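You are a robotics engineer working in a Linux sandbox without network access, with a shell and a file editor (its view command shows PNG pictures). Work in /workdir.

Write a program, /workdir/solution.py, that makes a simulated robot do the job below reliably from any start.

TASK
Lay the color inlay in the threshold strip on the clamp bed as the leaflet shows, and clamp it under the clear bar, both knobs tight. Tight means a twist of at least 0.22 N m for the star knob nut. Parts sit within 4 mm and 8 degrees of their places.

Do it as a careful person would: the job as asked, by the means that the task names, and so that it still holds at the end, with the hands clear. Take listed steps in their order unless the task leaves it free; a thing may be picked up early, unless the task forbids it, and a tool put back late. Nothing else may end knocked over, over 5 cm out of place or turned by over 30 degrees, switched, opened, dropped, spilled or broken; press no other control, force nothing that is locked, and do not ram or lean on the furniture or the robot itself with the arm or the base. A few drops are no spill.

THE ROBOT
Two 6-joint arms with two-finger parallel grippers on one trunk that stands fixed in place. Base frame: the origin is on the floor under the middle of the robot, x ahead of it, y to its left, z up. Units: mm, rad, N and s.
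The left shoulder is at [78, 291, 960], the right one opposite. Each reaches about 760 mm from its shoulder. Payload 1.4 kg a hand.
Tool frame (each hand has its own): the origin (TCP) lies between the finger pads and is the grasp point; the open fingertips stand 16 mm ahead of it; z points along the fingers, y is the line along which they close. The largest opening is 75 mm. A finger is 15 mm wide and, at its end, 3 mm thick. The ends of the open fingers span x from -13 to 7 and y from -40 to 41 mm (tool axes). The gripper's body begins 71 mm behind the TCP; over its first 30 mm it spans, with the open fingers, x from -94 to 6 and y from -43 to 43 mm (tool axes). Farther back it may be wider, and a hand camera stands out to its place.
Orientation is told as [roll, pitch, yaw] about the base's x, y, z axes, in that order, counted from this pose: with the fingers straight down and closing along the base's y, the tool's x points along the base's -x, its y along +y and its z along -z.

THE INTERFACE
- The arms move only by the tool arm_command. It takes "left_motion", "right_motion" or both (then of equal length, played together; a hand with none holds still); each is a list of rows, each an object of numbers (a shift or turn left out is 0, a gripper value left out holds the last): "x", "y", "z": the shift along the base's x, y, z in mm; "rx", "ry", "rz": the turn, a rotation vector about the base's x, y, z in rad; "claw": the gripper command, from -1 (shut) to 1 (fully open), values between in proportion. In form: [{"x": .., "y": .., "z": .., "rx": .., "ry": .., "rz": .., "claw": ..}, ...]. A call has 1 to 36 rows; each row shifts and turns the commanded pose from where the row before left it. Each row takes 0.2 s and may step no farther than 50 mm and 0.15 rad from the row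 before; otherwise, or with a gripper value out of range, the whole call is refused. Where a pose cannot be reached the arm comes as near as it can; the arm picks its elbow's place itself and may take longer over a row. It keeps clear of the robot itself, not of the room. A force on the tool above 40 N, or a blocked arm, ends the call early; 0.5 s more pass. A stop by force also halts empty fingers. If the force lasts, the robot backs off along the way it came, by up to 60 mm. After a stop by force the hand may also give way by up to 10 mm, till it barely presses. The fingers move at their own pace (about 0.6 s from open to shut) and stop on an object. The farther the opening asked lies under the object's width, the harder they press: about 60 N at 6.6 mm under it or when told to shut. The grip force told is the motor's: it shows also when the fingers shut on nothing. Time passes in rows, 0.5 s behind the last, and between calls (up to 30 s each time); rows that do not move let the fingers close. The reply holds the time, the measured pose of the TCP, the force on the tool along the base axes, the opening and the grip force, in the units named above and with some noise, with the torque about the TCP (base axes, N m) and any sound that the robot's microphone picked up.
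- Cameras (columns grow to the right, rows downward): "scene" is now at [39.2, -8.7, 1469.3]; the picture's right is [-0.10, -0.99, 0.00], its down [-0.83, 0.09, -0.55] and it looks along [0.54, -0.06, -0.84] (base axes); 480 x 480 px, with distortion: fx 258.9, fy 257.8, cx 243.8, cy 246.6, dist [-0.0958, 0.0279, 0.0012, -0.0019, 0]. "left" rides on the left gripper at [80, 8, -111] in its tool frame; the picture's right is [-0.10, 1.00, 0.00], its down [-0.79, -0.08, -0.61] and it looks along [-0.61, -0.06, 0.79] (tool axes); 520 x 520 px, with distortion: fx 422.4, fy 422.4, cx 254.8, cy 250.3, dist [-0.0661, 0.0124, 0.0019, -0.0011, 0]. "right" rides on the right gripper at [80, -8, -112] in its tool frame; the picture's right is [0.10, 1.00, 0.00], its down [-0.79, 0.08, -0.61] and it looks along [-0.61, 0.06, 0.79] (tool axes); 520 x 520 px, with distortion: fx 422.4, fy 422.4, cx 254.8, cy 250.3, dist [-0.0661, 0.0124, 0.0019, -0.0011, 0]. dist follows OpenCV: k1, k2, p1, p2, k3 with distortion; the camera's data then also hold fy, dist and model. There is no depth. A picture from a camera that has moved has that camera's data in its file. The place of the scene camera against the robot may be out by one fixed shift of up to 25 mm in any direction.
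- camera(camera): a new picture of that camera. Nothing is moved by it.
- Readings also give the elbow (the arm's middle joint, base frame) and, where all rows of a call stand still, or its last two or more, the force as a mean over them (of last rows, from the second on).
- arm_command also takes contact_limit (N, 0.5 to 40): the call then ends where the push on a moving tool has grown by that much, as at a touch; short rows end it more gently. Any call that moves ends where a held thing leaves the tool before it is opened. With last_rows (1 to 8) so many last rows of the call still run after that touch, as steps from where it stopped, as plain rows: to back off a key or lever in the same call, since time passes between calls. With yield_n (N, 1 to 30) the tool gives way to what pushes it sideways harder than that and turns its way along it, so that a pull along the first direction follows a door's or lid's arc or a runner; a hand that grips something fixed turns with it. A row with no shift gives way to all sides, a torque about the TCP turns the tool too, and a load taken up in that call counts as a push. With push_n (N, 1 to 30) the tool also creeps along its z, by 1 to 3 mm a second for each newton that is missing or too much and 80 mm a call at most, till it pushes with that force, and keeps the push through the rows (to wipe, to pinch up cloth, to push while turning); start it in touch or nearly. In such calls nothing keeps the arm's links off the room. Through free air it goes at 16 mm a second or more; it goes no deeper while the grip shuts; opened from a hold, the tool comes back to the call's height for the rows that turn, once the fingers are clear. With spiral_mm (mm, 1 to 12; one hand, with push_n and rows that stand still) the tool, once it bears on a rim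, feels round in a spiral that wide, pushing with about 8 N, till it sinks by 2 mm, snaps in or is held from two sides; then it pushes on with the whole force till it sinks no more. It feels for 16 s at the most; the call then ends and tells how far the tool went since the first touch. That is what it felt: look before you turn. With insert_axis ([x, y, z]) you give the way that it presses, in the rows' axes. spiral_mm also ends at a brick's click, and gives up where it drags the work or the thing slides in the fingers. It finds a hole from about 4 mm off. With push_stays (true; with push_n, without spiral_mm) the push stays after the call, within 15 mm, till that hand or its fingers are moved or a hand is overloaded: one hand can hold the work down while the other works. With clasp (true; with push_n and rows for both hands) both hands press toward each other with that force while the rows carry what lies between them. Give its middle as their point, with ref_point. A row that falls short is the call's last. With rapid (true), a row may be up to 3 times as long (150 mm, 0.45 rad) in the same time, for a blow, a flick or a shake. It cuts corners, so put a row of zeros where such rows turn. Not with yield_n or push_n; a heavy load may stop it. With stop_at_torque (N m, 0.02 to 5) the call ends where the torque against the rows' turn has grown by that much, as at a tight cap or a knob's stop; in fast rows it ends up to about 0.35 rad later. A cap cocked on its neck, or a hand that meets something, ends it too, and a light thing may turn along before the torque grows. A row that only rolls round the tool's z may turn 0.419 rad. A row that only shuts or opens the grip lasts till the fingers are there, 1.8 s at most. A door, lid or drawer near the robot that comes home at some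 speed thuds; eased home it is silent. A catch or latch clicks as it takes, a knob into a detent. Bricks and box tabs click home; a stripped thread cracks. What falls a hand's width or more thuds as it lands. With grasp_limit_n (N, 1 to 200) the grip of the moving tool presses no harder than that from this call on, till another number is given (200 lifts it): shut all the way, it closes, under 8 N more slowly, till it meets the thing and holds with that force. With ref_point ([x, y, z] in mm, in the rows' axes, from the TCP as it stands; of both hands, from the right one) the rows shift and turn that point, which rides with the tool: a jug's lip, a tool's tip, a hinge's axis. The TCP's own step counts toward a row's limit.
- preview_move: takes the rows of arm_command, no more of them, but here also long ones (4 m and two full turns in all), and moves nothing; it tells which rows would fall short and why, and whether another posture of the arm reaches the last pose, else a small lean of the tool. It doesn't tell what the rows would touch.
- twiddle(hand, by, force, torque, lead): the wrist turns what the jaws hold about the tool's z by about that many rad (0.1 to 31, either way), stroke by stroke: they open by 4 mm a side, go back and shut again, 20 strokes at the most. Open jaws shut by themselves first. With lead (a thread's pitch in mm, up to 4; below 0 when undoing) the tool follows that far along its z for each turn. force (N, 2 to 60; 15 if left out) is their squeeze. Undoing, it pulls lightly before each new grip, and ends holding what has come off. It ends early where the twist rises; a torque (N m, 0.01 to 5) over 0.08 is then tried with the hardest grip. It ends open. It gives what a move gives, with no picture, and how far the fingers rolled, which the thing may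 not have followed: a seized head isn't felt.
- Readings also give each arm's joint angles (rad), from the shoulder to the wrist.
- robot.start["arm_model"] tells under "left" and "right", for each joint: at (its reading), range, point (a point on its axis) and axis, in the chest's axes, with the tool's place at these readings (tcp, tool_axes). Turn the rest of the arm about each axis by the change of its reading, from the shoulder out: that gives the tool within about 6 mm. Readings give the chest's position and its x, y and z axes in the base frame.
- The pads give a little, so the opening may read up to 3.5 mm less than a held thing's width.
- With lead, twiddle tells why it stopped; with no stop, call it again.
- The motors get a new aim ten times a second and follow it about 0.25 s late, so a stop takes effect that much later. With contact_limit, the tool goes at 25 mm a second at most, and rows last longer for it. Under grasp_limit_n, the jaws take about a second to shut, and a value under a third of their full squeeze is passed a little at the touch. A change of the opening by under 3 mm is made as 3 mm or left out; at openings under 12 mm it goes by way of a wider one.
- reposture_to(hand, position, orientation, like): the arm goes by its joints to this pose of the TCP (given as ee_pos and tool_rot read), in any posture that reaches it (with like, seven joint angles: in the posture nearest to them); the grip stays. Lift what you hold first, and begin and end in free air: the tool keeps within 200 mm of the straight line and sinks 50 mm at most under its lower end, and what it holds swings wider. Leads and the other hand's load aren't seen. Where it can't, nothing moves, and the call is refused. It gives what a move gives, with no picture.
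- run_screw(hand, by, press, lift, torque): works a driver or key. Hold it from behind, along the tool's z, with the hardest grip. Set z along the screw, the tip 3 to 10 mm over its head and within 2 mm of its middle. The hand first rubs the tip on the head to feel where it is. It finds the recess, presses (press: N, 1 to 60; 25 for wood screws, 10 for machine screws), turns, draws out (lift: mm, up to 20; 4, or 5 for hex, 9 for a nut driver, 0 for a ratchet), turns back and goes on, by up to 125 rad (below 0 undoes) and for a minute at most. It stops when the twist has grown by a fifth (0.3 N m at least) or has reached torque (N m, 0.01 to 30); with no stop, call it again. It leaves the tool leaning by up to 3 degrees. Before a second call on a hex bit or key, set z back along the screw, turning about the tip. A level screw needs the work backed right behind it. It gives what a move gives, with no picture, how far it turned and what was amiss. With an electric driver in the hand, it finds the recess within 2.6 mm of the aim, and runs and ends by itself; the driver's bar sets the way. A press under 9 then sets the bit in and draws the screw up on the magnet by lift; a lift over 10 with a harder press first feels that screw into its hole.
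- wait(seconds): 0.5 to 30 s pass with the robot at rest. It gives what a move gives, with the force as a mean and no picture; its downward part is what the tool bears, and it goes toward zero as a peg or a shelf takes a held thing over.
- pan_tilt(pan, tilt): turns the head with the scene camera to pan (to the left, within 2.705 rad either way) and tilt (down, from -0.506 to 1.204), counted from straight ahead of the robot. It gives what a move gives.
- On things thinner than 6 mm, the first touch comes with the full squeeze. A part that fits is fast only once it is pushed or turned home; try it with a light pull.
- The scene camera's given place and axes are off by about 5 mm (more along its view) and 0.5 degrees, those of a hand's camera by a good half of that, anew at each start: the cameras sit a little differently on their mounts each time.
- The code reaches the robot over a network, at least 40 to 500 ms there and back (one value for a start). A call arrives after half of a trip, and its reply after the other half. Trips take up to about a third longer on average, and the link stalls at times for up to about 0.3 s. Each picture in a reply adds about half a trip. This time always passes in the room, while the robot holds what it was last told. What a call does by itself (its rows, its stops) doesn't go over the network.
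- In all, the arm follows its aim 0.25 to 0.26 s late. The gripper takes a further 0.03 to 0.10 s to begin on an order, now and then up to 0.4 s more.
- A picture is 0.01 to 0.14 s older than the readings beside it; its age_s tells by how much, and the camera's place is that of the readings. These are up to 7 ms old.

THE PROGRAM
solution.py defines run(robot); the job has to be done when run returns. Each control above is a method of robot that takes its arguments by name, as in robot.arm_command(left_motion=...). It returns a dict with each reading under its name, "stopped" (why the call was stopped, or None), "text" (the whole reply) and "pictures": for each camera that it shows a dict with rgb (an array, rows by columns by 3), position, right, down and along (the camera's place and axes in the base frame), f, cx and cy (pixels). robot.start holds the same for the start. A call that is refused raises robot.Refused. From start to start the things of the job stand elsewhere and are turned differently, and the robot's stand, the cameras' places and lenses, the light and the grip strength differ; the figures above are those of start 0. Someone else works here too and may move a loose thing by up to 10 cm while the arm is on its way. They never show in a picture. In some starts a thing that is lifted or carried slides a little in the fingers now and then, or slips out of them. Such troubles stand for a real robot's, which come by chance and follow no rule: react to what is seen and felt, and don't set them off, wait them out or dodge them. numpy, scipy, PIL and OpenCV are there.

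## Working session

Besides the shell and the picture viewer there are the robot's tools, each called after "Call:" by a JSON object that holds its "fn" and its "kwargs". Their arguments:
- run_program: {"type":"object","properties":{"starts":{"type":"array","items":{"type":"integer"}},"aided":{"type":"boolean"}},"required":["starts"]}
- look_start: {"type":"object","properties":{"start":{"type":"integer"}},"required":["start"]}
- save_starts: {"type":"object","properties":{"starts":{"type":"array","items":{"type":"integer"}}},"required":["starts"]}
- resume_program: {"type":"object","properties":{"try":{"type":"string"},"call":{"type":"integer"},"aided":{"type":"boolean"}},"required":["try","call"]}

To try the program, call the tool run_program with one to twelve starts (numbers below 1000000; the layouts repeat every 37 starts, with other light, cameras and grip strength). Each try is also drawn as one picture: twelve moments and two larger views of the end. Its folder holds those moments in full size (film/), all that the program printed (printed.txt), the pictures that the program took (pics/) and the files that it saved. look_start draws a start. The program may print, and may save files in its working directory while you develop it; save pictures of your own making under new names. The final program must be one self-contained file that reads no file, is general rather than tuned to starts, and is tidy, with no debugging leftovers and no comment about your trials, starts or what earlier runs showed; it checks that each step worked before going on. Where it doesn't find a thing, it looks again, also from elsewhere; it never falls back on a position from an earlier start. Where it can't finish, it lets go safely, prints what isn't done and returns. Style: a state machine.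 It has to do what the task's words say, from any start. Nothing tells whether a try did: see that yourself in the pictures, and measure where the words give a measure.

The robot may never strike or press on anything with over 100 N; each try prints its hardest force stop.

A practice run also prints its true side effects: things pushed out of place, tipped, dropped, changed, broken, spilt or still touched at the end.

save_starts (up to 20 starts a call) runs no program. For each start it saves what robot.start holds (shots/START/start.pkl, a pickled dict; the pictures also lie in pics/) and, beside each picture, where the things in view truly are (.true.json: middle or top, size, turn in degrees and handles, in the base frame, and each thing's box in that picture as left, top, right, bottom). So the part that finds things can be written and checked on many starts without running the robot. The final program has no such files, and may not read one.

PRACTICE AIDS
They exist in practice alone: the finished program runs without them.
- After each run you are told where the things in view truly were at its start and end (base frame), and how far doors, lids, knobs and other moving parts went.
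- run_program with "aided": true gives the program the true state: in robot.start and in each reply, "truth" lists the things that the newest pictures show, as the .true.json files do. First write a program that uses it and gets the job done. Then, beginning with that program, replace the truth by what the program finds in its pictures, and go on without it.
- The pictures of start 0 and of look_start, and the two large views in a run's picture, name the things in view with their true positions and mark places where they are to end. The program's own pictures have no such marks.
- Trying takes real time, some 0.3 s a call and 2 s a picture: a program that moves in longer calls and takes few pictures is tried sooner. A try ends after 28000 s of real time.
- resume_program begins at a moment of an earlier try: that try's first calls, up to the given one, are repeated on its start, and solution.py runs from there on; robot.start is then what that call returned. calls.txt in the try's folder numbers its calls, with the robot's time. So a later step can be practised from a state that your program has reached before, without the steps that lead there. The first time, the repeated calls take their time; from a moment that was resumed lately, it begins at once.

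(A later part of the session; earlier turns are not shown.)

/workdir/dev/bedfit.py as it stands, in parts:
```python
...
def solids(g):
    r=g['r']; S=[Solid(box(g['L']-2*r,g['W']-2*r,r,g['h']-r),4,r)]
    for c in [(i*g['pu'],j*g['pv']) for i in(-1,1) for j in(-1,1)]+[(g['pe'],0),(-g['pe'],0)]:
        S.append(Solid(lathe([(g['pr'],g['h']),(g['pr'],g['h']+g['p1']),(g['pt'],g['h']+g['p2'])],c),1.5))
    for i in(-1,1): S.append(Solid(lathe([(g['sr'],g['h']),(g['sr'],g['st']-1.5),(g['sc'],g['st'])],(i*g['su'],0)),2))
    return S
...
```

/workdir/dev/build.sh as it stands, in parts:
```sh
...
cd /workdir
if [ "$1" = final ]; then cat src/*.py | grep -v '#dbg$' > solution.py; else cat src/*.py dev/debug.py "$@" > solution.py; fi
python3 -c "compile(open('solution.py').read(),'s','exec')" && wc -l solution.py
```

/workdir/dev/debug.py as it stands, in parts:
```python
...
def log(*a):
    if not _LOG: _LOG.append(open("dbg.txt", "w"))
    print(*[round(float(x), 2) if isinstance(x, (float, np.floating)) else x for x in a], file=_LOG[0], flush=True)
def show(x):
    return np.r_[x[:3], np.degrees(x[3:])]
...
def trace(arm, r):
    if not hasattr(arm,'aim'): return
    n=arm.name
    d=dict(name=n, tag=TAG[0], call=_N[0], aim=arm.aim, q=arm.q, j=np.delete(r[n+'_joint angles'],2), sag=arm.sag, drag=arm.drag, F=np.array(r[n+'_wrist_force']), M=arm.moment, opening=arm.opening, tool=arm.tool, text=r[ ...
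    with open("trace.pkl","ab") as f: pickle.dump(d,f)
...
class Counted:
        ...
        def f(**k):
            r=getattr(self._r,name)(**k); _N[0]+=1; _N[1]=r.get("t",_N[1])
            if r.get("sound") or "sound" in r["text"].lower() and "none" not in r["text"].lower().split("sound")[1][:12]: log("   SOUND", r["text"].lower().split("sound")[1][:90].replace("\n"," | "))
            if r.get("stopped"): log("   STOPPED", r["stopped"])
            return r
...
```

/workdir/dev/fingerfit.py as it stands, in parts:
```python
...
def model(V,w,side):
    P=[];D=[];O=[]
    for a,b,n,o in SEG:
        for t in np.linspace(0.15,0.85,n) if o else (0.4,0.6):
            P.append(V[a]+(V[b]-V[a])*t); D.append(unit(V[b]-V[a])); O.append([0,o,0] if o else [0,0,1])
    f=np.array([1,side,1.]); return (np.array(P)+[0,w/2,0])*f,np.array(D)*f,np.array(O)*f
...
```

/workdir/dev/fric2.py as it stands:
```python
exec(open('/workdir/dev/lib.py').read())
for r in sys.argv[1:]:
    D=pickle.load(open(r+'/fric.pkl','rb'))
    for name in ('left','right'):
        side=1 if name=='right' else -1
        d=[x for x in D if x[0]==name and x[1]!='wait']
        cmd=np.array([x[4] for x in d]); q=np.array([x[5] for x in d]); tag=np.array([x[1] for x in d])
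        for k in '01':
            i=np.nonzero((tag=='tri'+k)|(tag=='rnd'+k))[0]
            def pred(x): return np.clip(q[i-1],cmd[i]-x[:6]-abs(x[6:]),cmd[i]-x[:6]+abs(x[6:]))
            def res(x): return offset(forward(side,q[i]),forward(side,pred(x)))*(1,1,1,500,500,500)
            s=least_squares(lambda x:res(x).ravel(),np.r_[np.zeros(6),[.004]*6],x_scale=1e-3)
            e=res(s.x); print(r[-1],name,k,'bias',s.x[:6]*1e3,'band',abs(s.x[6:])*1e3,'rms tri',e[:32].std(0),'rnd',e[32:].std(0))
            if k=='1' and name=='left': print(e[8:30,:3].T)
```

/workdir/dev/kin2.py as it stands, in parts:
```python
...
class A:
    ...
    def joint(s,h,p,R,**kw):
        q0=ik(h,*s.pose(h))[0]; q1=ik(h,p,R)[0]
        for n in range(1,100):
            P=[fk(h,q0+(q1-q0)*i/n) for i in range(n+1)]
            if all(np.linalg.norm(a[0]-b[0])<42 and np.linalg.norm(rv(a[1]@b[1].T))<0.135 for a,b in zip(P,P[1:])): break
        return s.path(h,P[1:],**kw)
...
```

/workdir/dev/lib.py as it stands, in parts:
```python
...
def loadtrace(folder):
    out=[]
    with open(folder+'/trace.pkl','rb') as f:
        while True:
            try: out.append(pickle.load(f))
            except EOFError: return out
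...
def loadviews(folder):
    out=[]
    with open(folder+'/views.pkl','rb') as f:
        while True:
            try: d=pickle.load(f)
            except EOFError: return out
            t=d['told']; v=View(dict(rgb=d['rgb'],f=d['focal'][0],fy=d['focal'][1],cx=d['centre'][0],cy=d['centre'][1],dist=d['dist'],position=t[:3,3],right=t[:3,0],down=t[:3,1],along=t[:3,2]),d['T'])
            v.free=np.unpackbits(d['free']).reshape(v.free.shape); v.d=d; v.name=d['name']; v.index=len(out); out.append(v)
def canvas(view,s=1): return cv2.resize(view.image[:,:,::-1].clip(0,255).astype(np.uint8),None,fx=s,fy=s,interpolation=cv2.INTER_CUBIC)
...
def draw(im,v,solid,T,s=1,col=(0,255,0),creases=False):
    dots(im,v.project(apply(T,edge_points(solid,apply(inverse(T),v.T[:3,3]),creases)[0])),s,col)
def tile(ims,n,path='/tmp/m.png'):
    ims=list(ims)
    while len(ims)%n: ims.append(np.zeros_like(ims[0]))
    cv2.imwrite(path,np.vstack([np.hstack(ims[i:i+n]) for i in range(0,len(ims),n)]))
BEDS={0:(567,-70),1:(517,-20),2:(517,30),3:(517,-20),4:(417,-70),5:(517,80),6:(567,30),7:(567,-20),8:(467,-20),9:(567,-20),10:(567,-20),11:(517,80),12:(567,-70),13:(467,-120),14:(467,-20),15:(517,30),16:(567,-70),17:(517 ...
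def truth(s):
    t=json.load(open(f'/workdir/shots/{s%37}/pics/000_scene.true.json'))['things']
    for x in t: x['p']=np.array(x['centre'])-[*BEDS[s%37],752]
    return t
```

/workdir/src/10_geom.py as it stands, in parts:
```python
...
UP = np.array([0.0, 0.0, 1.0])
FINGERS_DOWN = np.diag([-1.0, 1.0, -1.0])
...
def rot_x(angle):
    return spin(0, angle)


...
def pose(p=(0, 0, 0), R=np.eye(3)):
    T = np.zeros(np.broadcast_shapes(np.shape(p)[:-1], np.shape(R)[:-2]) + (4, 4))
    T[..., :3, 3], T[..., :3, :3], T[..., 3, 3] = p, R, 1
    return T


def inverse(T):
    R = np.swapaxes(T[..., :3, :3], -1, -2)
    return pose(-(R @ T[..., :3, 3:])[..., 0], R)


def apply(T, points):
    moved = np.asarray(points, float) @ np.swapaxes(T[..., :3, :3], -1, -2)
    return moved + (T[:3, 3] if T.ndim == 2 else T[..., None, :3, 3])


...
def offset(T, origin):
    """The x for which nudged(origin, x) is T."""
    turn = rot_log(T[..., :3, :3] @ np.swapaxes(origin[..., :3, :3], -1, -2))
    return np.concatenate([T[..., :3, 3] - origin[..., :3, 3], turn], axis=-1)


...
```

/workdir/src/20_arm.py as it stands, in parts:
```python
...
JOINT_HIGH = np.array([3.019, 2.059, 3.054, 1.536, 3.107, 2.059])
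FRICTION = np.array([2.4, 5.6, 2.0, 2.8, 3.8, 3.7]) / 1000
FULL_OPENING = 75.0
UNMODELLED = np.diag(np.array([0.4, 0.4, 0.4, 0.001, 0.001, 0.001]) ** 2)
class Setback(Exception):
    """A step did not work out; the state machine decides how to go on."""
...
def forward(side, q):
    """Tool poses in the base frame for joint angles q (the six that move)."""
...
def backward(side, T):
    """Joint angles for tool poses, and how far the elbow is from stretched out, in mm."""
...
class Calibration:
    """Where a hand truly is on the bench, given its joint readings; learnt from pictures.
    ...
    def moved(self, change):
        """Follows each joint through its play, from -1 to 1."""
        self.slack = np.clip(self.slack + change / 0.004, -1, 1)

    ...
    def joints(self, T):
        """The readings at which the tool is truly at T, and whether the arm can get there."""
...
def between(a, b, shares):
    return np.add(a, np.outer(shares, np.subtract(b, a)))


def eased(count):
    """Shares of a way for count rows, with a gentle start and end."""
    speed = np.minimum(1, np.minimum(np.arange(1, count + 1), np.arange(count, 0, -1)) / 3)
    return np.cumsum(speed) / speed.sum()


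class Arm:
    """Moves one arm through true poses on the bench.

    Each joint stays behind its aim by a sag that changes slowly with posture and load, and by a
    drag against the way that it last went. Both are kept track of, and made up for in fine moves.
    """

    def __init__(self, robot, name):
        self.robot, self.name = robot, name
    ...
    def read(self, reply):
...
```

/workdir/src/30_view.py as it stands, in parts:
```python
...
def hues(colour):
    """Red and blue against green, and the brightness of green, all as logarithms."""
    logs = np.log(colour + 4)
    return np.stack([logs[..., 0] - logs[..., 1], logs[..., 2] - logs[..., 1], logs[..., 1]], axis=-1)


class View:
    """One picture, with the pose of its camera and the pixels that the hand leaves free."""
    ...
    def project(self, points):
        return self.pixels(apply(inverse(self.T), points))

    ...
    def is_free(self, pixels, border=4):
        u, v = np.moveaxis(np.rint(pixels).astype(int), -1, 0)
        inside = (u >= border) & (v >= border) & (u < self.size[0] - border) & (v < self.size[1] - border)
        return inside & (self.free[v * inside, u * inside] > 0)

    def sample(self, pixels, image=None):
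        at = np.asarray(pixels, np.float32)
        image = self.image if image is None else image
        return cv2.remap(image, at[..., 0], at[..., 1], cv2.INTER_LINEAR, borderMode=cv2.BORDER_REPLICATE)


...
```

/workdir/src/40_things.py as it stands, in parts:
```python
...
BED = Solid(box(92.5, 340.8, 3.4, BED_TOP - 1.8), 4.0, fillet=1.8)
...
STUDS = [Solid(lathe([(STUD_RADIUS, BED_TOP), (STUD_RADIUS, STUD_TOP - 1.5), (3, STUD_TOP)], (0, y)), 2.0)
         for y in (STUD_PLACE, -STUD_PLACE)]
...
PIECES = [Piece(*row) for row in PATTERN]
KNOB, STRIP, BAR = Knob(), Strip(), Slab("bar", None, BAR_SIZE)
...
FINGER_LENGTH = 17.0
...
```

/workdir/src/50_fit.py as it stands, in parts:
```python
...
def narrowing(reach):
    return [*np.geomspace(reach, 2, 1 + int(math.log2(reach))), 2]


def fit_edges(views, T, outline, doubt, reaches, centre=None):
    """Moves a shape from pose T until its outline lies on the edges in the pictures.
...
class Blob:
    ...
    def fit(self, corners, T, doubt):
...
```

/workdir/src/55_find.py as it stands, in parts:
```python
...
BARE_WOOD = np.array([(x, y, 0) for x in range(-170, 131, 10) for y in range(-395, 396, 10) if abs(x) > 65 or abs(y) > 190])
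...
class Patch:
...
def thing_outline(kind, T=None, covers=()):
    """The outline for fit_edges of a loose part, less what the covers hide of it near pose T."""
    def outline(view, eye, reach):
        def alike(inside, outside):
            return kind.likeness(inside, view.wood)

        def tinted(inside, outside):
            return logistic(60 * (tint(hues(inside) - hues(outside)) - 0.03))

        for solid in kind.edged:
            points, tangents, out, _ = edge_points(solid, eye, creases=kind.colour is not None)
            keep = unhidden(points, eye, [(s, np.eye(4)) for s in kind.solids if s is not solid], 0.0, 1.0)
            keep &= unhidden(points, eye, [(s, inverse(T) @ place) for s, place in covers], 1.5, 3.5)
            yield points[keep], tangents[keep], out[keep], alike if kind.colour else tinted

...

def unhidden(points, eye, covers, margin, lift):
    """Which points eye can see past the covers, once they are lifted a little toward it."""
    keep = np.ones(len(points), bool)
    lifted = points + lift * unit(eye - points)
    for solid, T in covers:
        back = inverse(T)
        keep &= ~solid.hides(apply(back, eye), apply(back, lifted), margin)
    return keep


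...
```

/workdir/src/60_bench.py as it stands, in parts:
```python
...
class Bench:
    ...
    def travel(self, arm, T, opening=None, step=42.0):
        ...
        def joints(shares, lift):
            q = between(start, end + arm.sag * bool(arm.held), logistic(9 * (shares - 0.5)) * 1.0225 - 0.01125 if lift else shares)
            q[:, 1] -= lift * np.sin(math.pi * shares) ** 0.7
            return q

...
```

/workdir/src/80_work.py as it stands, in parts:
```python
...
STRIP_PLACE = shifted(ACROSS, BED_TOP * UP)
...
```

```bash
cd /workdir && cat dev/t_fric.py; python3 dev/fric2.py runs/014_start1 runs/014_start4 2>&1 | grep bias | cut -c1-200; ls runs/015_start8 runs/014_start1
```

```text
def run(robot):
    b=Bench(robot); out=[]; rng=np.random.default_rng(1)
    for arm in b.arms:
        q0=arm.q; arm.sweep(lambda s: forward(arm.side, between(q0, PARKED, s)))
    def go(arm,q,n,rest,tag):
        a=backward(arm.side,arm.aim)[0]
        arm.play(forward(arm.side,between(a,q,eased(n))),rest=rest); out.append((arm.name,tag,n,rest,q.copy(),arm.q,arm.moment))
    for arm in b.arms:
        for k,(p,yaw,lean) in enumerate([((500,60,900),-90,-20),((430,330,880),0,0)]):
            T=pose(np.array(p)*(1,-arm.side,1),attitude(np.radians(yaw)*-arm.side,np.radians(lean))); qc=backward(arm.side,T)[0]
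            go(arm,qc,30,2,'go')
            q=qc.copy()
            for d in [1]*8+[-1]*14+[1]*10:
                q=q+d*0.004; go(arm,q,1,1,'tri%d'%k)
            for w in (1,2,5):
                arm.read(robot.wait(seconds=w)); out.append((arm.name,'wait',w,0,q.copy(),arm.q,arm.moment))
            for i in range(24):
                q=qc+rng.normal(0,1,6)*(0.012 if i%2 else 0.04); go(arm,q,[1,2,4,8][i//2%4]+1,[0,2][i//8%2],'rnd%d'%k)
        go(arm,PARKED,30,2,'go')
    pickle.dump(out,open('fric.pkl','wb'))
1 left 0 bias [-0.4 -0.9  0.4 -0.6  0.7 -0.8] band [2.9 4.3 0.  1.6 4.1 4.1] rms tri [0.5 0.4 1.3 1.2 1.  1.1] rnd [0.6 0.6 1.6 1.4 1.3 1. ]
1 left 1 bias [-3.   3.2 -8.7  6.5  0.8 -3. ] band [2.9 5.3 0.9 2.8 4.2 3.4] rms tri [0.5 0.5 0.5 0.9 1.3 1.3] rnd [0.7 0.7 0.7 1.  1.3 1.2]
1 right 0 bias [-0.8 -0.3 -1.8  0.5 -1.   0.4] band [2.7 5.1 0.7 0.6 3.4 3.5] rms tri [0.5 0.6 1.4 1.2 1.5 1.2] rnd [0.8 0.7 1.4 1.3 1.9 1.3]
1 right 1 bias [-0.9 -0.8  2.4 -2.4  0.6  1. ] band [2.1 5.3 1.1 3.  3.3 3.1] rms tri [0.7 0.5 0.7 0.8 1.7 1.1] rnd [1.  0.5 0.8 1.  2.3 1.3]
4 left 0 bias [-0.2 -5.7  6.5 -4.2 -0.   1.3] band [2.1 4.  0.  1.  3.8 4.3] rms tri [0.6 0.4 1.3 1.1 1.1 1.2] rnd [0.6 0.6 1.4 1.1 1.8 1. ]
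4 left 1 bias [-2.2  0.8 -5.7  3.9  0.8 -1.1] band [1.9 6.1 2.3 2.  4.5 4. ] rms tri [0.8 0.5 0.6 1.3 1.5 1.3] rnd [0.8 0.8 0.8 1.2 1.4 1.1]
4 right 0 bias [ 0.4 -0.7 -0.8 -0.   0.2 -0.4] band [2.5 5.6 1.7 1.1 2.7 3.7] rms tri [0.7 0.6 1.2 0.8 1.6 1.2] rnd [0.8 0.7 1.8 1.3 2.2 1.2]
4 right 1 bias [-0.2 -3.8  4.4 -3.   0.5 -0.4] band [2.  5.7 2.4 3.4 3.9 3.3] rms tri [0.7 0.5 0.5 1.1 1.5 1.2] rnd [0.9 0.7 1.1 0.9 1.7 1. ]
runs/014_start1:
calls.txt
film
film.png
fric.pkl
pics
printed.txt
solution.py

runs/015_start8:
calls.txt
dbg.txt
film
film.png
noise.pkl
pics
printed.txt
solution.py
views.pkl
```

```bash
cd /workdir && cat > /tmp/a.py <<'E'
exec(open('/workdir/dev/lib.py').read())
D=loadtrace('runs/017_start8')
for name in ('left','right'):
  s=1 if name=='right' else -1
  for tag in ('p0','p1','p2'):
    idx=[i for i,x in enumerate(D) if x['name']==name and x['tag']==tag]
    print(name,tag,D[idx[0]]['j'].round(2).tolist())
    for k in [idx[0]-2,idx[0]-1,idx[0],idx[1],idx[16],idx[17],idx[-1],idx[-1]+1]:
        x=D[k]; print('   ',k-idx[0],'step',(x['aim']-D[k-1]['aim'])[1:4]*1000,'err',(x['j']-x['aim'])*1000,'z',round(x['tool'][2,3],1))
E
python3 /tmp/a.py | cut -c1-130
```

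```text
left p0 [0.52, 1.17, 0.75, 1.19, 1.54, 0.59]
    -2 step [ 404.2 -503.   162.2] err [  0.1 -11.1  15.2 -12.3  -6.2  -0.8] z 68.2
    -1 step [ 19.1  54.5 -71.6] err [ -0.4 -11.2  16.7  -6.7  -7.5  -5.6] z 44.3
    0 step [-12.1  30.4 -24.2] err [ 0.3  0.9  5.3  1.5 -1.8 -3.3] z 39.8
    1 step [  3.6   9.  -12.5] err [ 0.2 -2.6 -5.7  7.1 -1.8 -3.4] z 39.5
    16 step [-3.6 -8.9 12.5] err [ 0.8 -4.1  0.6 -5.1 -1.8 -3.3] z 42.5
    17 step [-3.2 -9.8 12.9] err [-1.3 -0.9 10.3 -8.  -1.8 -3.2] z 43.3
    31 step [-14.9 -34.3  50. ] err [  2.6   1.1  28.9 -18.3  -3.8   1.1] z 37.9
    32 step [  -1.4 -182.7  179.3] err [  3.3  -8.5  10.6 -10.6  -3.3   1.8] z 92.0
left p1 [0.57, 0.83, 1.38, 0.6, 1.34, -0.54]
    -2 step [-370.6  789.7 -705.7] err [-2.7 11.1 -2.1  2.1  3.5  2.4] z 62.4
    -1 step [ 30.5  36.7 -66.6] err [-2.4 -3.4 -9.8  7.7  1.5 -0.7] z 48.4
    0 step [  5.9   5.5 -11.6] err [-1.3 -4.3 -6.3  6.3  0.5 -3.7] z 44.5
    1 step [  6.7   5.  -11.7] err [-2.1 -7.  -0.2  6.   0.4 -3.8] z 39.9
    16 step [-6.7 -5.  11.6] err [-0.3  4.8  5.8 -8.6  0.4 -1.9] z 37.4
    17 step [-6.5 -5.3 11.7] err [ -0.1   9.3  10.  -10.2   0.5  -1.7] z 38.0
    31 step [-27.6 -19.   46.6] err [ 3.5 13.8  2.9 -3.4  7.2  3.3] z 37.8
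    32 step [-67.  -71.8 132.2] err [ 4.8 13.7 -0.3 -2.7  3.   3.3] z 84.5
left p2 [0.37, 0.86, 1.44, 0.71, 1.16, 1.86]
    -2 step [ 69.9 119.2  23.5] err [ 1.4 -5.2 -4.4 -4.1  4.6 -4.6] z 70.2
    -1 step [ 46.   26.1 -63.8] err [  0.8 -13.2  -4.5   5.7   8.2  -5.5] z 48.5
    0 step [ 3.5 -1.9 -7.3] err [  0.5 -14.7  -7.7  19.    4.1   0.4] z 48.5
    1 step [  8.1   2.6 -10.9] err [  2.  -20.7 -10.3  29.9   4.1   0.2] z 47.9
    16 step [-8.1 -2.7 10.8] err [  0.5 -10.5 -11.4  22.1   4.1   5.5] z 48.2
    17 step [-8.  -3.  10.9] err [ 0.7 -4.6 -8.4 11.2  4.1  5.7] z 48.4
    31 step [-32.7 -10.2  43.2] err [  0.4  -1.6 -15.6  11.1  10.9   9.9] z 47.9
    32 step [-76.3 -46.4 122. ] err [ 0.5 13.8 -0.1 -5.9  9.4  1.8] z 80.6
right p0 [0.45, 1.07, 0.94, 1.12, 1.53, 0.44]
    -2 step [ 370.3 -408.5   86.5] err [-3.4 -8.8  7.2 -4.7 -6.  -3.2] z 69.5
    -1 step [ 25.7  52.  -74.2] err [-3.2 -6.4  0.2  4.5 -4.3 -7.3] z 44.8
    0 step [ -7.   14.7 -14.1] err [-1.8  0.6 -3.6  6.6 -0.7 -4.5] z 42.5
    1 step [  4.7   7.2 -11.8] err [-1.5 -4.1 -3.7  6.4 -0.7 -4.6] z 40.1
    16 step [-4.7 -7.1 11.9] err [-1.8  3.6  1.4 -3.6 -0.7 -2.5] z 39.2
    17 step [-4.4 -7.6 12. ] err [-1.6  6.  -0.  -5.6 -0.7 -2.4] z 41.5
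    31 step [-19.1 -27.7  47.1] err [ -2.7  -1.   -0.   -3.6 -11.7  -4. ] z 44.8
    32 step [ -30.5 -121.   146. ] err [-3.3  5.5  1.  -3.6 -5.4 -6. ] z 86.8
right p1 [0.49, 0.77, 1.48, 0.59, 1.3, -0.68]
    -2 step [-298.6  630.  -601.5] err [-3.5  6.1  4.  -0.1  5.2  8.5] z 63.3
    -1 step [ 40.7  24.4 -64.1] err [-2.4 -8.7 -0.4  8.   3.   3.3] z 47.6
    0 step [  0.9  10.7 -12.6] err [ 0.6 -6.6  3.8  1.6 -0.  -3.3] z 43.2
    1 step [  6.9   5.  -12. ] err [ -0.5 -11.5   4.8   2.6  -0.   -3.4] z 40.7
    16 step [-6.9 -5.  12.1] err [ 1.4  2.5  7.7 -7.6 -0.  -3.5] z 37.9
    17 step [-6.8 -5.2 12.1] err [-0.1  7.2 10.9 -9.7  0.  -3.4] z 39.2
    31 step [-27.9 -19.4  47.8] err [ -4.7   5.3  16.   -9.6 -10.1  -5.7] z 38.2
    32 step [-64.4 -78.3 134.7] err [-4.9  8.7  9.2 -7.3 -6.5 -2.2] z 84.2
right p2 [0.28, 0.85, 1.48, 0.75, 1.13, 1.69]
    -2 step [101.   62.3  74.1] err [ 0.  -4.4  5.9 -3.4 -0.5 -6.1] z 67.6
    -1 step [ 47.5  14.3 -65.1] err [ -2.5 -10.9   0.6   5.7  -2.6  -8.3] z 48.6
    0 step [ 4.1  8.4 -9. ] err [ -0.6 -15.   -5.8  14.7  -0.1  -2.4] z 48.5
    1 step [  8.1   2.9 -11. ] err [ -0.8 -21.   -8.7  23.7  -0.1  -2.4] z 48.3
    16 step [-8.1 -2.9 11. ] err [  0.2 -14.9  -5.8  11.6  -0.1   3.8] z 48.6
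    17 step [-7.9 -3.2 11.2] err [ 0.4 -6.9 -2.6  1.4 -0.1  3.9] z 48.8
    31 step [-32.4 -11.1  43.9] err [ -3.9  -8.   -1.6  -1.6 -15.2   3.9] z 50.4
    32 step [-77.6 -57.1 125.4] err [-3.6  4.6  5.4 -7.  -9.3 -3.2] z 87.3
```

```bash
cd /workdir && python3 - <<'E'
s=open('src/20_arm.py').read()
s=s.replace('''FRICTION = np.array([2.4, 5.6, 2.0, 2.8, 3.8, 3.7]) / 1000
''','''FRICTION = np.array([2.8, 7.0, 3.5, 4.5, 4.5, 4.0]) / 1000
STIFFNESS = np.array([80.0, 80.0, 80.0, 10.0, 10.0, 10.0]) * 1000
''')
a=s.index('class Arm:')
s=s[:a]+'''class Lag:
    """By how much each joint stays behind its aim, learnt from the moves through free air.

    There is a sag that changes slowly with posture and load, and a drag against the way that the
    joint last went, which grows up to the joint's friction.
    """

    def __init__(self):
        self.sag, self.friction, self.drag = np.zeros(6), FRICTION, np.zeros(6)
        self.covariance = np.array([np.diag([0.003, friction / 2]) ** 2 for friction in FRICTION])

    def follow(self, change):
        self.drag = np.clip(self.drag + change, -self.friction, self.friction)
        self.covariance[:, 0, 0] += 2e-5 * abs(change).max()

    def load_changed(self):
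        self.covariance[:, 0, 0] += 0.015 ** 2

    def learn(self, lag):
        share = self.drag / self.friction
        slope = np.c_[np.ones(6), share]
        spread = (self.covariance * slope[:, None]).sum(axis=2)
        gain = spread / ((spread * slope).sum(axis=1, keepdims=True) + 0.002 ** 2)
        self.covariance -= gain[:, :, None] * spread[:, None]
        self.covariance += np.diag([0.0008, 0.0002]) ** 2
        sag, friction = gain.T * (lag - self.sag - self.drag)
        self.sag, self.friction = self.sag + sag, np.clip(self.friction + friction, FRICTION / 3, FRICTION * 3)
        self.drag = share * self.friction


class Arm:
    """Moves one arm through true poses on the bench, making up for the lag of its joints."""

    def __init__(self, robot, name):
        self.robot, self.name = robot, name
        self.side = 1 if name == "right" else -1
        self.model, self.lag = Calibration(self.side, np.eye(4)), Lag()
        self.q = np.delete(robot.start[name + "_joint angles"], 2)
        self.read(robot.start)
        self.aim = self.q
        self.told_mount = inverse(forward(self.side, self.q)) @ View(robot.start["pictures"][name]).told
        self.mount = self.told_mount
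        self.held = self.in_hand = None

    def read(self, reply):
        R = Rotation.from_euler("xyz", reply[self.name + "_tool_rot"]).as_matrix()
        q = backward(self.side, pose(reply[self.name + "_ee_pos"], R @ FINGERS_DOWN))[0]
        self.model.moved(q - self.q)
        self.q = q
        self.opening = float(reply[self.name + "_grip_width"])
        self.moment = np.array(reply[self.name + "_moment"], float)
        trace(self, reply)  #dbg

    @property
    def tool(self):
        return self.model.tool(self.q)

    def reaches(self, T):
        return self.model.joints(T)[1]

    def rows(self, aims, rest):
        """The rows of a call that goes through the aims, which are joint angles, and then stands still."""
        aims = np.array([self.aim, *aims, *[aims[-1] if len(aims) else self.aim] * rest])
        for change in np.diff(aims, axis=0):
            self.lag.follow(change)
        self.aim, poses = aims[-1], forward(self.side, aims)
        return [dict(zip(("x", "y", "z", "rx", "ry", "rz"), map(float, step))) for step in offset(poses[1:], poses[:-1])]

    def play(self, aims, rest=1, opening=None, **options):
        rows = self.rows(aims, rest)
        if opening is not None:
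            rows[0]["claw"] = float(np.clip(2 * opening / FULL_OPENING - 1, -1, 1))
        for first in range(0, len(rows), 36):
            reply = self.robot.arm_command(**{self.name + "_motion": rows[first:first + 36]}, **options)
            self.read(reply)
            if reply["stopped"]:
                self.aim = self.q
                raise Setback(f"the {self.name} arm was stopped: {reply['stopped']}")

    def sampled(self, way, step):
        """As few points on way(shares), a curve of joint angles, as the step in mm allows."""
        for count in itertools.count(2):
            aims = way(np.r_[0, eased(count)])
            x = offset(forward(self.side, aims[1:]), forward(self.side, aims[:-1]))
            if np.linalg.norm(x[:, :3], axis=1).max() < step and np.linalg.norm(x[:, 3:], axis=1).max() < min(0.12, step / 80):
                return aims[1:]

    def sweep(self, way, step=42.0, opening=None):
        self.play(self.sampled(way, step), 2, opening)
        self.lag.learn(self.aim - self.q)

    def slopes(self, q):
        """How the fingertips shift and turn with each joint."""
        tips = forward(self.side, q + 1e-5 * np.eye(7, 6)) @ pose(FINGER_LENGTH * UP)
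        return offset(tips[:6], tips[6]) / 1e-5

    def way_to(self, T, step, force=(0, 0, 0)):
        """Aims that take up the joints' friction and then lead to the true pose T, to push there with a force."""
        end, reachable = self.model.joints(T)
        if not reachable:
            raise Setback(f"the {self.name} arm does not reach there")
        drag = self.lag.friction * np.clip((end - self.q) / 0.002, -1, 1)
        start = self.aim - self.lag.drag + drag
        end = end + self.lag.sag + drag + self.slopes(end)[:, :3] @ force / STIFFNESS
        return [start, *self.sampled(lambda shares: between(start, end, shares), step)]

    def move(self, T, step=6.0, opening=None):
        """A short, fine move through free air."""
        self.play(self.way_to(T, step), 1, opening)
        self.lag.learn(self.aim - self.q)
        log("     move", show(offset(self.tool, T)), "sag", self.lag.sag * 1000, self.lag.friction * 1000)  #dbg

    def settle(self, T, within=0.7, axes=(1, 1, 0.5), tries=4):
        for _ in range(tries):
            self.move(T)
            error = offset(self.tool, T)
            if np.linalg.norm(error[:3] * axes) < within and np.linalg.norm(error[3:]) < 0.012:
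                return

    def press(self, T, force=(0, 0, 0), step=3.0):
        """Heads for T, where the hand is to meet something and push on it; returns how far it ends from T."""
        self.play(self.way_to(T, step, force), 2)
        log("     press", show(offset(self.tool, T)))  #dbg
        return offset(self.tool, T)

    def relax(self):
        """Takes the strain out of the joints, so that the hand stays put when it lets go."""
        self.play(between(self.aim, self.q + self.lag.sag, (0.5, 1)))
        self.lag.drag = np.zeros(6)

    def set_opening(self, opening, force=200):
        self.play([], opening=opening, grasp_limit_n=force)
        self.play([], rest=2)
'''
open('src/20_arm.py','w').write(s)
s=open('src/60_bench.py').read()
s=s.replace('end + arm.sag * bool(arm.held)','end + arm.lag.sag * bool(arm.held)')
open('src/60_bench.py','w').write(s)
s=open('dev/debug.py').read()
s=s.replace('sag=arm.sag, drag=arm.drag,','sag=arm.lag.sag, drag=arm.lag.drag, friction=arm.lag.friction,')
open('dev/debug.py','w').write(s)
E
cat dev/fake.py; grep -n "SETBACK\|STATE TAKE\|lies\|slid\|  down" runs/016_start1/dbg.txt | head -40 | cut -c1-120
```

```text
exec(open('/workdir/dev/lib.py').read())
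QUIET[0]=True
_v=loadviews('/workdir/runs/009_start0'); MOUNTS={x.name:x.d['mount'] for x in _v[1:]}
KN={'star':KNOB,'grooved':STRIP,'clear':BAR,**{p.colour:p for p in PIECES}}
def fake_bench(s):
    class R: start=pickle.load(open(f'/workdir/shots/{s}/start.pkl','rb'))
    b=Bench(R)
    for a in b.arms: a.mount=MOUNTS[a.name]; a.model=Calibration(a.side,inverse(pose([*BEDS[s],752])))
    for t in truth(s):
        n=t['name'].split()[0]
        if n not in KN: continue
        k=KN[n]; th=[x for x in b.all_of(k) if x.T is None][0]
        yaw=np.radians(t['yaw']+(180 if n in('brown','green','black') else 0))
        if t['tilt']<60: T,_=lyings(k,t['p']*[1,1,0],[0],[yaw],degrees(3,46,1))
        else: T,_=lyings(k,t['p']*[1,1,0],range(1,len(k.rests)),yaw+degrees(-30,30,3),[])
        sc=np.array([abs(np.degrees(tilt(x))-t['tilt'])+abs(apply(x,k.middle)[2]-t['p'][2]) for x in T])
        th.T=T[sc.argmin()]
    return b
def desc(T):
    y=T[:3,1]; yaw=np.arctan2(-y[0],y[1]); roll=np.arcsin(y[2]); z=(rot_z(yaw)@rot_x(roll)).T@T[:3,2]
    return 'y%d l%d r%d'%tuple(np.rint(np.degrees([yaw,np.arctan2(-z[0],-z[2]),roll])))
36:STATE TAKE ('strip', 0) call 32 t=77
59:  down [-0.5 -0.2  1.4  0.1  0.   0.2]
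67:STATE TAKE ('black piece', 0) call 58 t=129
91:  down [ 0.7 -0.4  1.2 -0.1  4.2 -0.3]
97:  slid [-0.2 -0.5  0.4 -0.4  0.1 -0.2]
102:  lies 0.46 19 [ 0.6  2.6 -0.1 -2.5  0.7 -0.6]
105:STATE TAKE ('black piece', 1) call 88 t=186
129:  down [ 0.2 -0.1  1.7  0.1 -4.6 -0.1]
135:  slid [ 1.6  3.3  2.8  0.9 -0.7  0.4]
140:  lies 0.31 16 [ 0.2  1.2 -0.  -0.5  1.7  4.5]
143:STATE TAKE ('pink piece', 0) call 118 t=242
165:STATE TAKE ('pink piece', 0) call 140 t=285
180:SETBACK the left arm does not reach there
190:STATE TAKE ('pink piece', 0) call 161 t=314
204:SETBACK the left arm does not reach there
214:STATE TAKE ('pink piece', 0) call 181 t=343
237:STATE TAKE ('pink piece', 0) call 202 t=372
252:SETBACK the left arm does not reach there
262:STATE TAKE ('pink piece', 0) call 223 t=401
274:SETBACK the grip on the pink piece missed
277:STATE TAKE ('pink piece', 0) call 237 t=424
299:  down [ 0.9  0.2  1.7 -0.2  4.   0. ]
302:SETBACK the left arm does not reach there
312:STATE TAKE ('pink piece', 0) call 268 t=495
335:STATE TAKE ('pink piece', 0) call 289 t=525
358:  down [ 0.5  1.2  1.4 -0.2  4.3  0.3]
361:SETBACK the left arm does not reach there
371:STATE TAKE ('pink piece', 0) call 321 t=592
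393:STATE TAKE ('pink piece', 0) call 341 t=626
407:SETBACK no grip will do for laying the pink piece
```

```bash
cd /workdir && cat > /tmp/a.py <<'E'
exec(open('/workdir/dev/lib.py').read())
for s in range(20):
    t=truth(s); f=lambda n:[x for x in t if x['name'].startswith(n)]
    print(s,BEDS[s],' | '.join('%s %s y%d t%d'%(n,np.rint(x['p']).astype(int).tolist(),x['yaw'],x['tilt']) for n in('grooved','clear','star') for x in f(n)).replace('grooved','S').replace('clear','B').replace('star','K'))
E
python3 /tmp/a.py
```

```text
0 (567, -70) S [-149, -63, 6] y84 t0 | B [154, -32, 3] y106 t8 | K [-134, 242, 11] y-160 t0 | K [34, -215, 11] y-172 t0
1 (517, -20) S [-115, 0, 6] y-90 t0 | B [130, -34, 6] y96 t0 | K [58, 267, 11] y-70 t0 | K [-156, -390, 11] y-15 t0
2 (517, 30) S [-105, 75, 6] y-96 t0 | B [193, -78, -6] y-90 t0 | K [-95, 257, 11] y-52 t0 | K [-8, -230, 11] y-18 t0
3 (517, -20) S [-105, 37, 6] y-84 t0 | B [100, 0, 6] y-90 t0 | K [-70, 231, 11] y169 t0 | K [70, -285, 11] y-172 t0
4 (417, -70) S [-159, 21, 6] y96 t0 | B [161, 141, 3] y72 t7 | K [-5, 243, 11] y-76 t0 | K [-4, -321, 11] y-113 t0
5 (517, 80) S [-179, 11, 5] y90 t24 | B [100, 0, 6] y-90 t0 | K [27, 329, 11] y45 t0 | K [73, -277, 11] y148 t0
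6 (567, 30) S [-115, 0, 6] y-90 t0 | B [118, -34, 6] y-95 t0 | K [79, 305, 11] y-101 t0 | K [-93, -450, -1] y-8 t0
7 (567, -20) S [-165, -73, 6] y-90 t0 | B [162, -65, 2] y-77 t9 | K [50, 323, 11] y-93 t0 | K [12, -369, 11] y59 t0
8 (467, -20) S [-115, 0, 6] y-90 t0 | B [168, -116, -6] y-91 t0 | K [11, 340, 11] y137 t0 | K [-189, -275, 0] y136 t5
9 (567, -20) S [-135, -38, 6] y-80 t0 | B [136, -160, 6] y-104 t12 | K [-129, 263, 11] y-67 t0 | K [-119, -229, 11] y6 t0
10 (567, -20) S [-115, 0, 6] y-90 t0 | B [159, 14, 3] y105 t8 | K [34, 225, 11] y-102 t0 | K [1, -245, 11] y110 t0
11 (517, 80) S [-122, 13, 6] y76 t0 | B [96, 109, 6] y85 t0 | K [5, 307, 11] y-45 t0 | K [110, -284, 11] y13 t0
12 (567, -70) S [-115, 0, 6] y-90 t0 | B [143, -162, 5] y70 t9 | K [-105, 289, 11] y-180 t0 | K [-46, -362, 11] y133 t0
13 (467, -120) S [-156, 16, 6] y89 t0 | B [130, 10, 6] y-94 t0 | K [-63, 373, 11] y124 t0 | K [-137, -442, -1] y-26 t0
14 (467, -20) S [-172, 43, 6] y-85 t0 | B [145, -2, 3] y85 t17 | K [57, 237, 11] y46 t0 | K [-157, -283, 11] y-98 t0
15 (517, 30) S [-136, 34, 6] y86 t0 | B [100, 0, 6] y-90 t0 | K [32, 313, 11] y-76 t0 | K [-106, -222, 11] y-71 t0
16 (567, -70) S [-137, 2, 6] y110 t0 | B [100, 0, 6] y-90 t0 | K [-165, 357, 11] y53 t0 | K [-31, -382, 11] y135 t0
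17 (517, 30) S [-115, 0, 6] y-90 t0 | B [100, 0, 6] y-90 t0 | K [-44, 343, 11] y-41 t0 | K [-31, -463, -1] y-52 t180
18 (467, 80) S [-168, 25, 6] y-86 t0 | B [167, -2, 2] y-74 t7 | K [10, 286, 11] y-1 t0 | K [-139, -381, 11] y162 t0
19 (517, -70) S [-115, 0, 6] y-90 t0 | B [128, -17, 6] y89 t0 | K [-71, 253, 11] y171 t0 | K [-50, -348, 11] y-170 t0
```

```bash
cd /workdir && grep -n -B2 "lies" runs/016_start1/dbg.txt runs/016_start3/dbg.txt | grep "look\|lies" | cut -c1-140 | head -12; cat > /tmp/a.py <<'E'
exec(open('/workdir/dev/lib.py').read())
ims=[]
for run,i,place in eval(sys.argv[1]):
    v=loadviews('runs/'+run)[i]; im=canvas(v,2)
    T=STRIP_PLACE@PIECES[0].seats[place]
    draw(im,v,PIECES[0].solids[0],T,2,creases=True)
    for s in STRIP.edged: draw(im,v,s,STRIP_PLACE,2,(255,0,0),True)
    c=v.project(T[:3,3]).astype(int)*2
    c=np.clip(c,220,820)
    ims.append(im[c[1]-220:c[1]+180,c[0]-220:c[0]+220][::-1,::-1])
tile(ims,2)
E
```

```text
runs/016_start1/dbg.txt-100-look 23 left (0.94, 302) at [  2.6 114.   97.8] moved [1.1 0.5 0.  0.  0.1 0.1]
runs/016_start1/dbg.txt:102:  lies 0.46 19 [ 0.6  2.6 -0.1 -2.5  0.7 -0.6]
runs/016_start1/dbg.txt-138-look 27 right (0.94, 152) at [   1.  -103.8   93.9] moved [0.5 0.5 0.  0.  0.1 0. ]
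runs/016_start1/dbg.txt:140:  lies 0.31 16 [ 0.2  1.2 -0.  -0.5  1.7  4.5]
runs/016_start3/dbg.txt-134-look 36 left (0.94, 314) at [ -2.9 112.1  92.3] moved [ 0.4 -0.8  0.1  0.1 -0.  -0.3]
runs/016_start3/dbg.txt:136:  lies 0.69 27 [-1.1  0.2  0.2  0.6 -0.4 -0.1]
runs/016_start3/dbg.txt-169-look 40 right (0.95, 173) at [   3.4 -113.5   93.3] moved [ 0.2 -0.6 -0.1  0.1 -0.  -0. ]
runs/016_start3/dbg.txt:171:  lies 0.47 24 [-0.2  1.7 -0.1 -1.3 -0.5 -1.6]
runs/016_start3/dbg.txt-522-look 79 left (0.93, 180) at [ 0.3 82.9 91.4] moved [-0.9 -0.  -0.8  0.   0.  -0.1]
runs/016_start3/dbg.txt:524:  lies 0.56 29 [ 0.5 -1.  -0.1  0.7 -0.3 -0.3]
runs/016_start3/dbg.txt-582-look 87 right (0.98, 191) at [ -0.9 -81.6  90.2] moved [-0.  -0.4 -0.   0.  -0.   0. ]
runs/016_start3/dbg.txt:584:  lies 0.85 44 [-0.7  2.6 -0.3 -0.4  0.7  0.5]
```

```bash
cd /workdir && python3 /tmp/a.py "[('016_start1',23,0),('016_start1',27,1),('016_start3',36,0),('016_start3',40,1)]"
```

```text
(no output)
```

View /tmp/m.png

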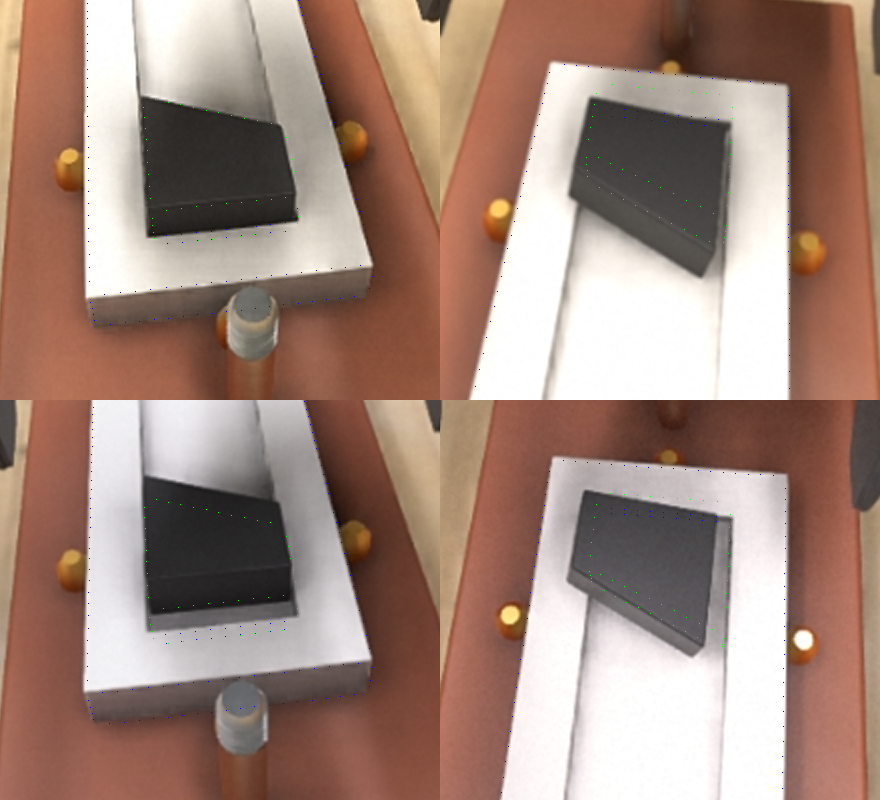

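```bash
cd /workdir && python3 - <<'E'
s=open('src/55_find.py').read()
s=s.replace("creases=kind.colour is not None)","creases=kind.colour is not None and reach < 5)")
s=s.replace('''def unhidden(''','''def best_fit(views, kind, starts, doubt, covers, reach):
    """Fits a thing from each of the starting poses, and keeps the fit that finds most of its outline."""
    fits = [fit_edges(views, T, thing_outline(kind, T, covers), doubt, narrowing(reach)) for T in starts]
    return max(fits, key=lambda fit: fit.count * fit.share)


def unhidden(''')
open('src/55_find.py','w').write(s)
E
cat > /tmp/a.py <<'E'
exec(open('/workdir/dev/lib.py').read())
ims=[]
for run,i,place in eval(sys.argv[1]):
    v=loadviews('runs/'+run)[i]; im=canvas(v,2)
    px=v.project(BARE_WOOD); px=px[v.is_free(px)]; v.wood=np.median(hues(v.sample(px[None])[0]),axis=0)
    kind=PIECES[0]
    fix=[(s,np.eye(4)) for s in (BED,*STUDS)]
    T=STRIP_PLACE@kind.seats[place]
    S=fit_edges([v],STRIP_PLACE,thing_outline(STRIP,STRIP_PLACE,fix+[(kind.solids[0],T)]),spread(1.0, 1.2, 0.6, 0.003, 0.003, 0.006),narrowing(8)).T
    T=S@kind.seats[place]; covers=fix+[(s,S) for s in STRIP.solids]
    t=time.time()
    starts=[T@pose((a,k*2,abs(k)*1.5),rot_x(k*0.1)) for a in (0,2.5,5) for k in (0,1,-1)]
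    f=best_fit([v],kind,starts,spread(2,2,1,.06,.06,.06),covers,6)
    print(run,i,round(f.share,2),f.count,show(offset(inverse(T)@f.T,np.eye(4))),time.time()-t)
    draw(im,v,kind.solids[0],f.T,2,creases=True)
    c=np.clip(v.project(T[:3,3]).astype(int)*2,220,820)
    ims.append(im[c[1]-220:c[1]+180,c[0]-220:c[0]+220][::-1,::-1])
tile(ims,2)
E
python3 /tmp/a.py "[('016_start1',23,0),('016_start1',27,1),('016_start3',36,0),('016_start3',40,1)]"
```

```text
016_start1 23 0.98 44 [-0.5  0.8  1.4  2.5  1.5  0.5] 0.05988574028015137
016_start1 27 1.0 51 [ 6.7 -2.9  1.4 -8.1 -3.6 -1.5] 0.059996604919433594
016_start3 36 0.96 48 [5.1 0.7 1.3 3.4 0.7 0.6] 0.058216094970703125
016_start3 40 0.59 30 [ 4.8 -1.   1.6 -7.  -0.2 -0.6] 0.05894279479980469
```

```bash
cd /workdir && cat > /tmp/a.py <<'E'
exec(open('/workdir/dev/lib.py').read())
ims=[]
for run,i,place in eval(sys.argv[1]):
    v=loadviews('runs/'+run)[i]; im=canvas(v,4)
    px=v.project(BARE_WOOD); px=px[v.is_free(px)]; v.wood=np.median(hues(v.sample(px[None])[0]),axis=0)
    kind=PIECES[0]
    fix=[(s,np.eye(4)) for s in (BED,*STUDS)]
    T=STRIP_PLACE@kind.seats[place]
    S=fit_edges([v],STRIP_PLACE,thing_outline(STRIP,STRIP_PLACE,fix+[(kind.solids[0],T)]),spread(1.0, 1.2, 0.6, 0.003, 0.003, 0.006),narrowing(8)).T
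    T=S@kind.seats[place]; covers=fix+[(s,S) for s in STRIP.solids]
    for k in (1,-1,0):
      starts=[T@pose((a,k*2,abs(k)*1.5),rot_x(k*0.1)) for a in (0,2.5,5)]
      f=best_fit([v],kind,starts,spread(1.5 if k else .4,2,.15,.003,.003,.04 if k else .012),covers,6)
      print(run,i,k,round(f.share,2),f.count,show(offset(inverse(T)@f.T,np.eye(4))))
    draw(im,v,kind.solids[0],f.T,4,creases=True)
    for s in STRIP.edged: draw(im,v,s,S,4,(255,0,0),True)
    c=v.project(apply(T,6*UP)).astype(int)*4
    ims.append(im[c[1]-220:c[1]+220,c[0]-220:c[0]+220][::-1,::-1])
tile(ims,2)
E
python3 /tmp/a.py "[('016_start1',23,0),('016_start1',27,1),('016_start3',36,0),('016_start3',40,1)]"
```

```text
016_start1 23 1 0.84 38 [-0.1  1.   1.5  5.7  0.   0.5]
016_start1 23 -1 0.76 34 [ 0.6 -0.7  1.5 -5.7 -0.  -0.1]
016_start1 23 0 0.98 40 [ 0.9  0.3  0.  -0.   0.  -0. ]
016_start1 27 1 0.37 19 [1.5 0.9 1.5 5.7 0.  0. ]
016_start1 27 -1 0.98 50 [ 6.7 -2.5  1.5 -5.7  0.1 -1.8]
016_start1 27 0 0.61 31 [ 6.7  0.2 -0.  -0.  -0.  -0. ]
016_start3 36 1 0.8 40 [5.2 0.8 1.5 5.7 0.  0.5]
016_start3 36 -1 0.78 39 [ 5.  -1.2  1.5 -5.7  0.1 -1.1]
016_start3 36 0 0.92 46 [ 6.2 -0.   0.   0.   0.  -0.1]
016_start3 40 1 0.59 30 [ 4.7  1.   1.5  5.7 -0.  -0.5]
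016_start3 40 -1 0.63 32 [ 4.9 -0.9  1.5 -5.7  0.1 -1.3]
016_start3 40 0 0.51 26 [ 2.6  0.2  0.  -0.   0.   0.1]
```

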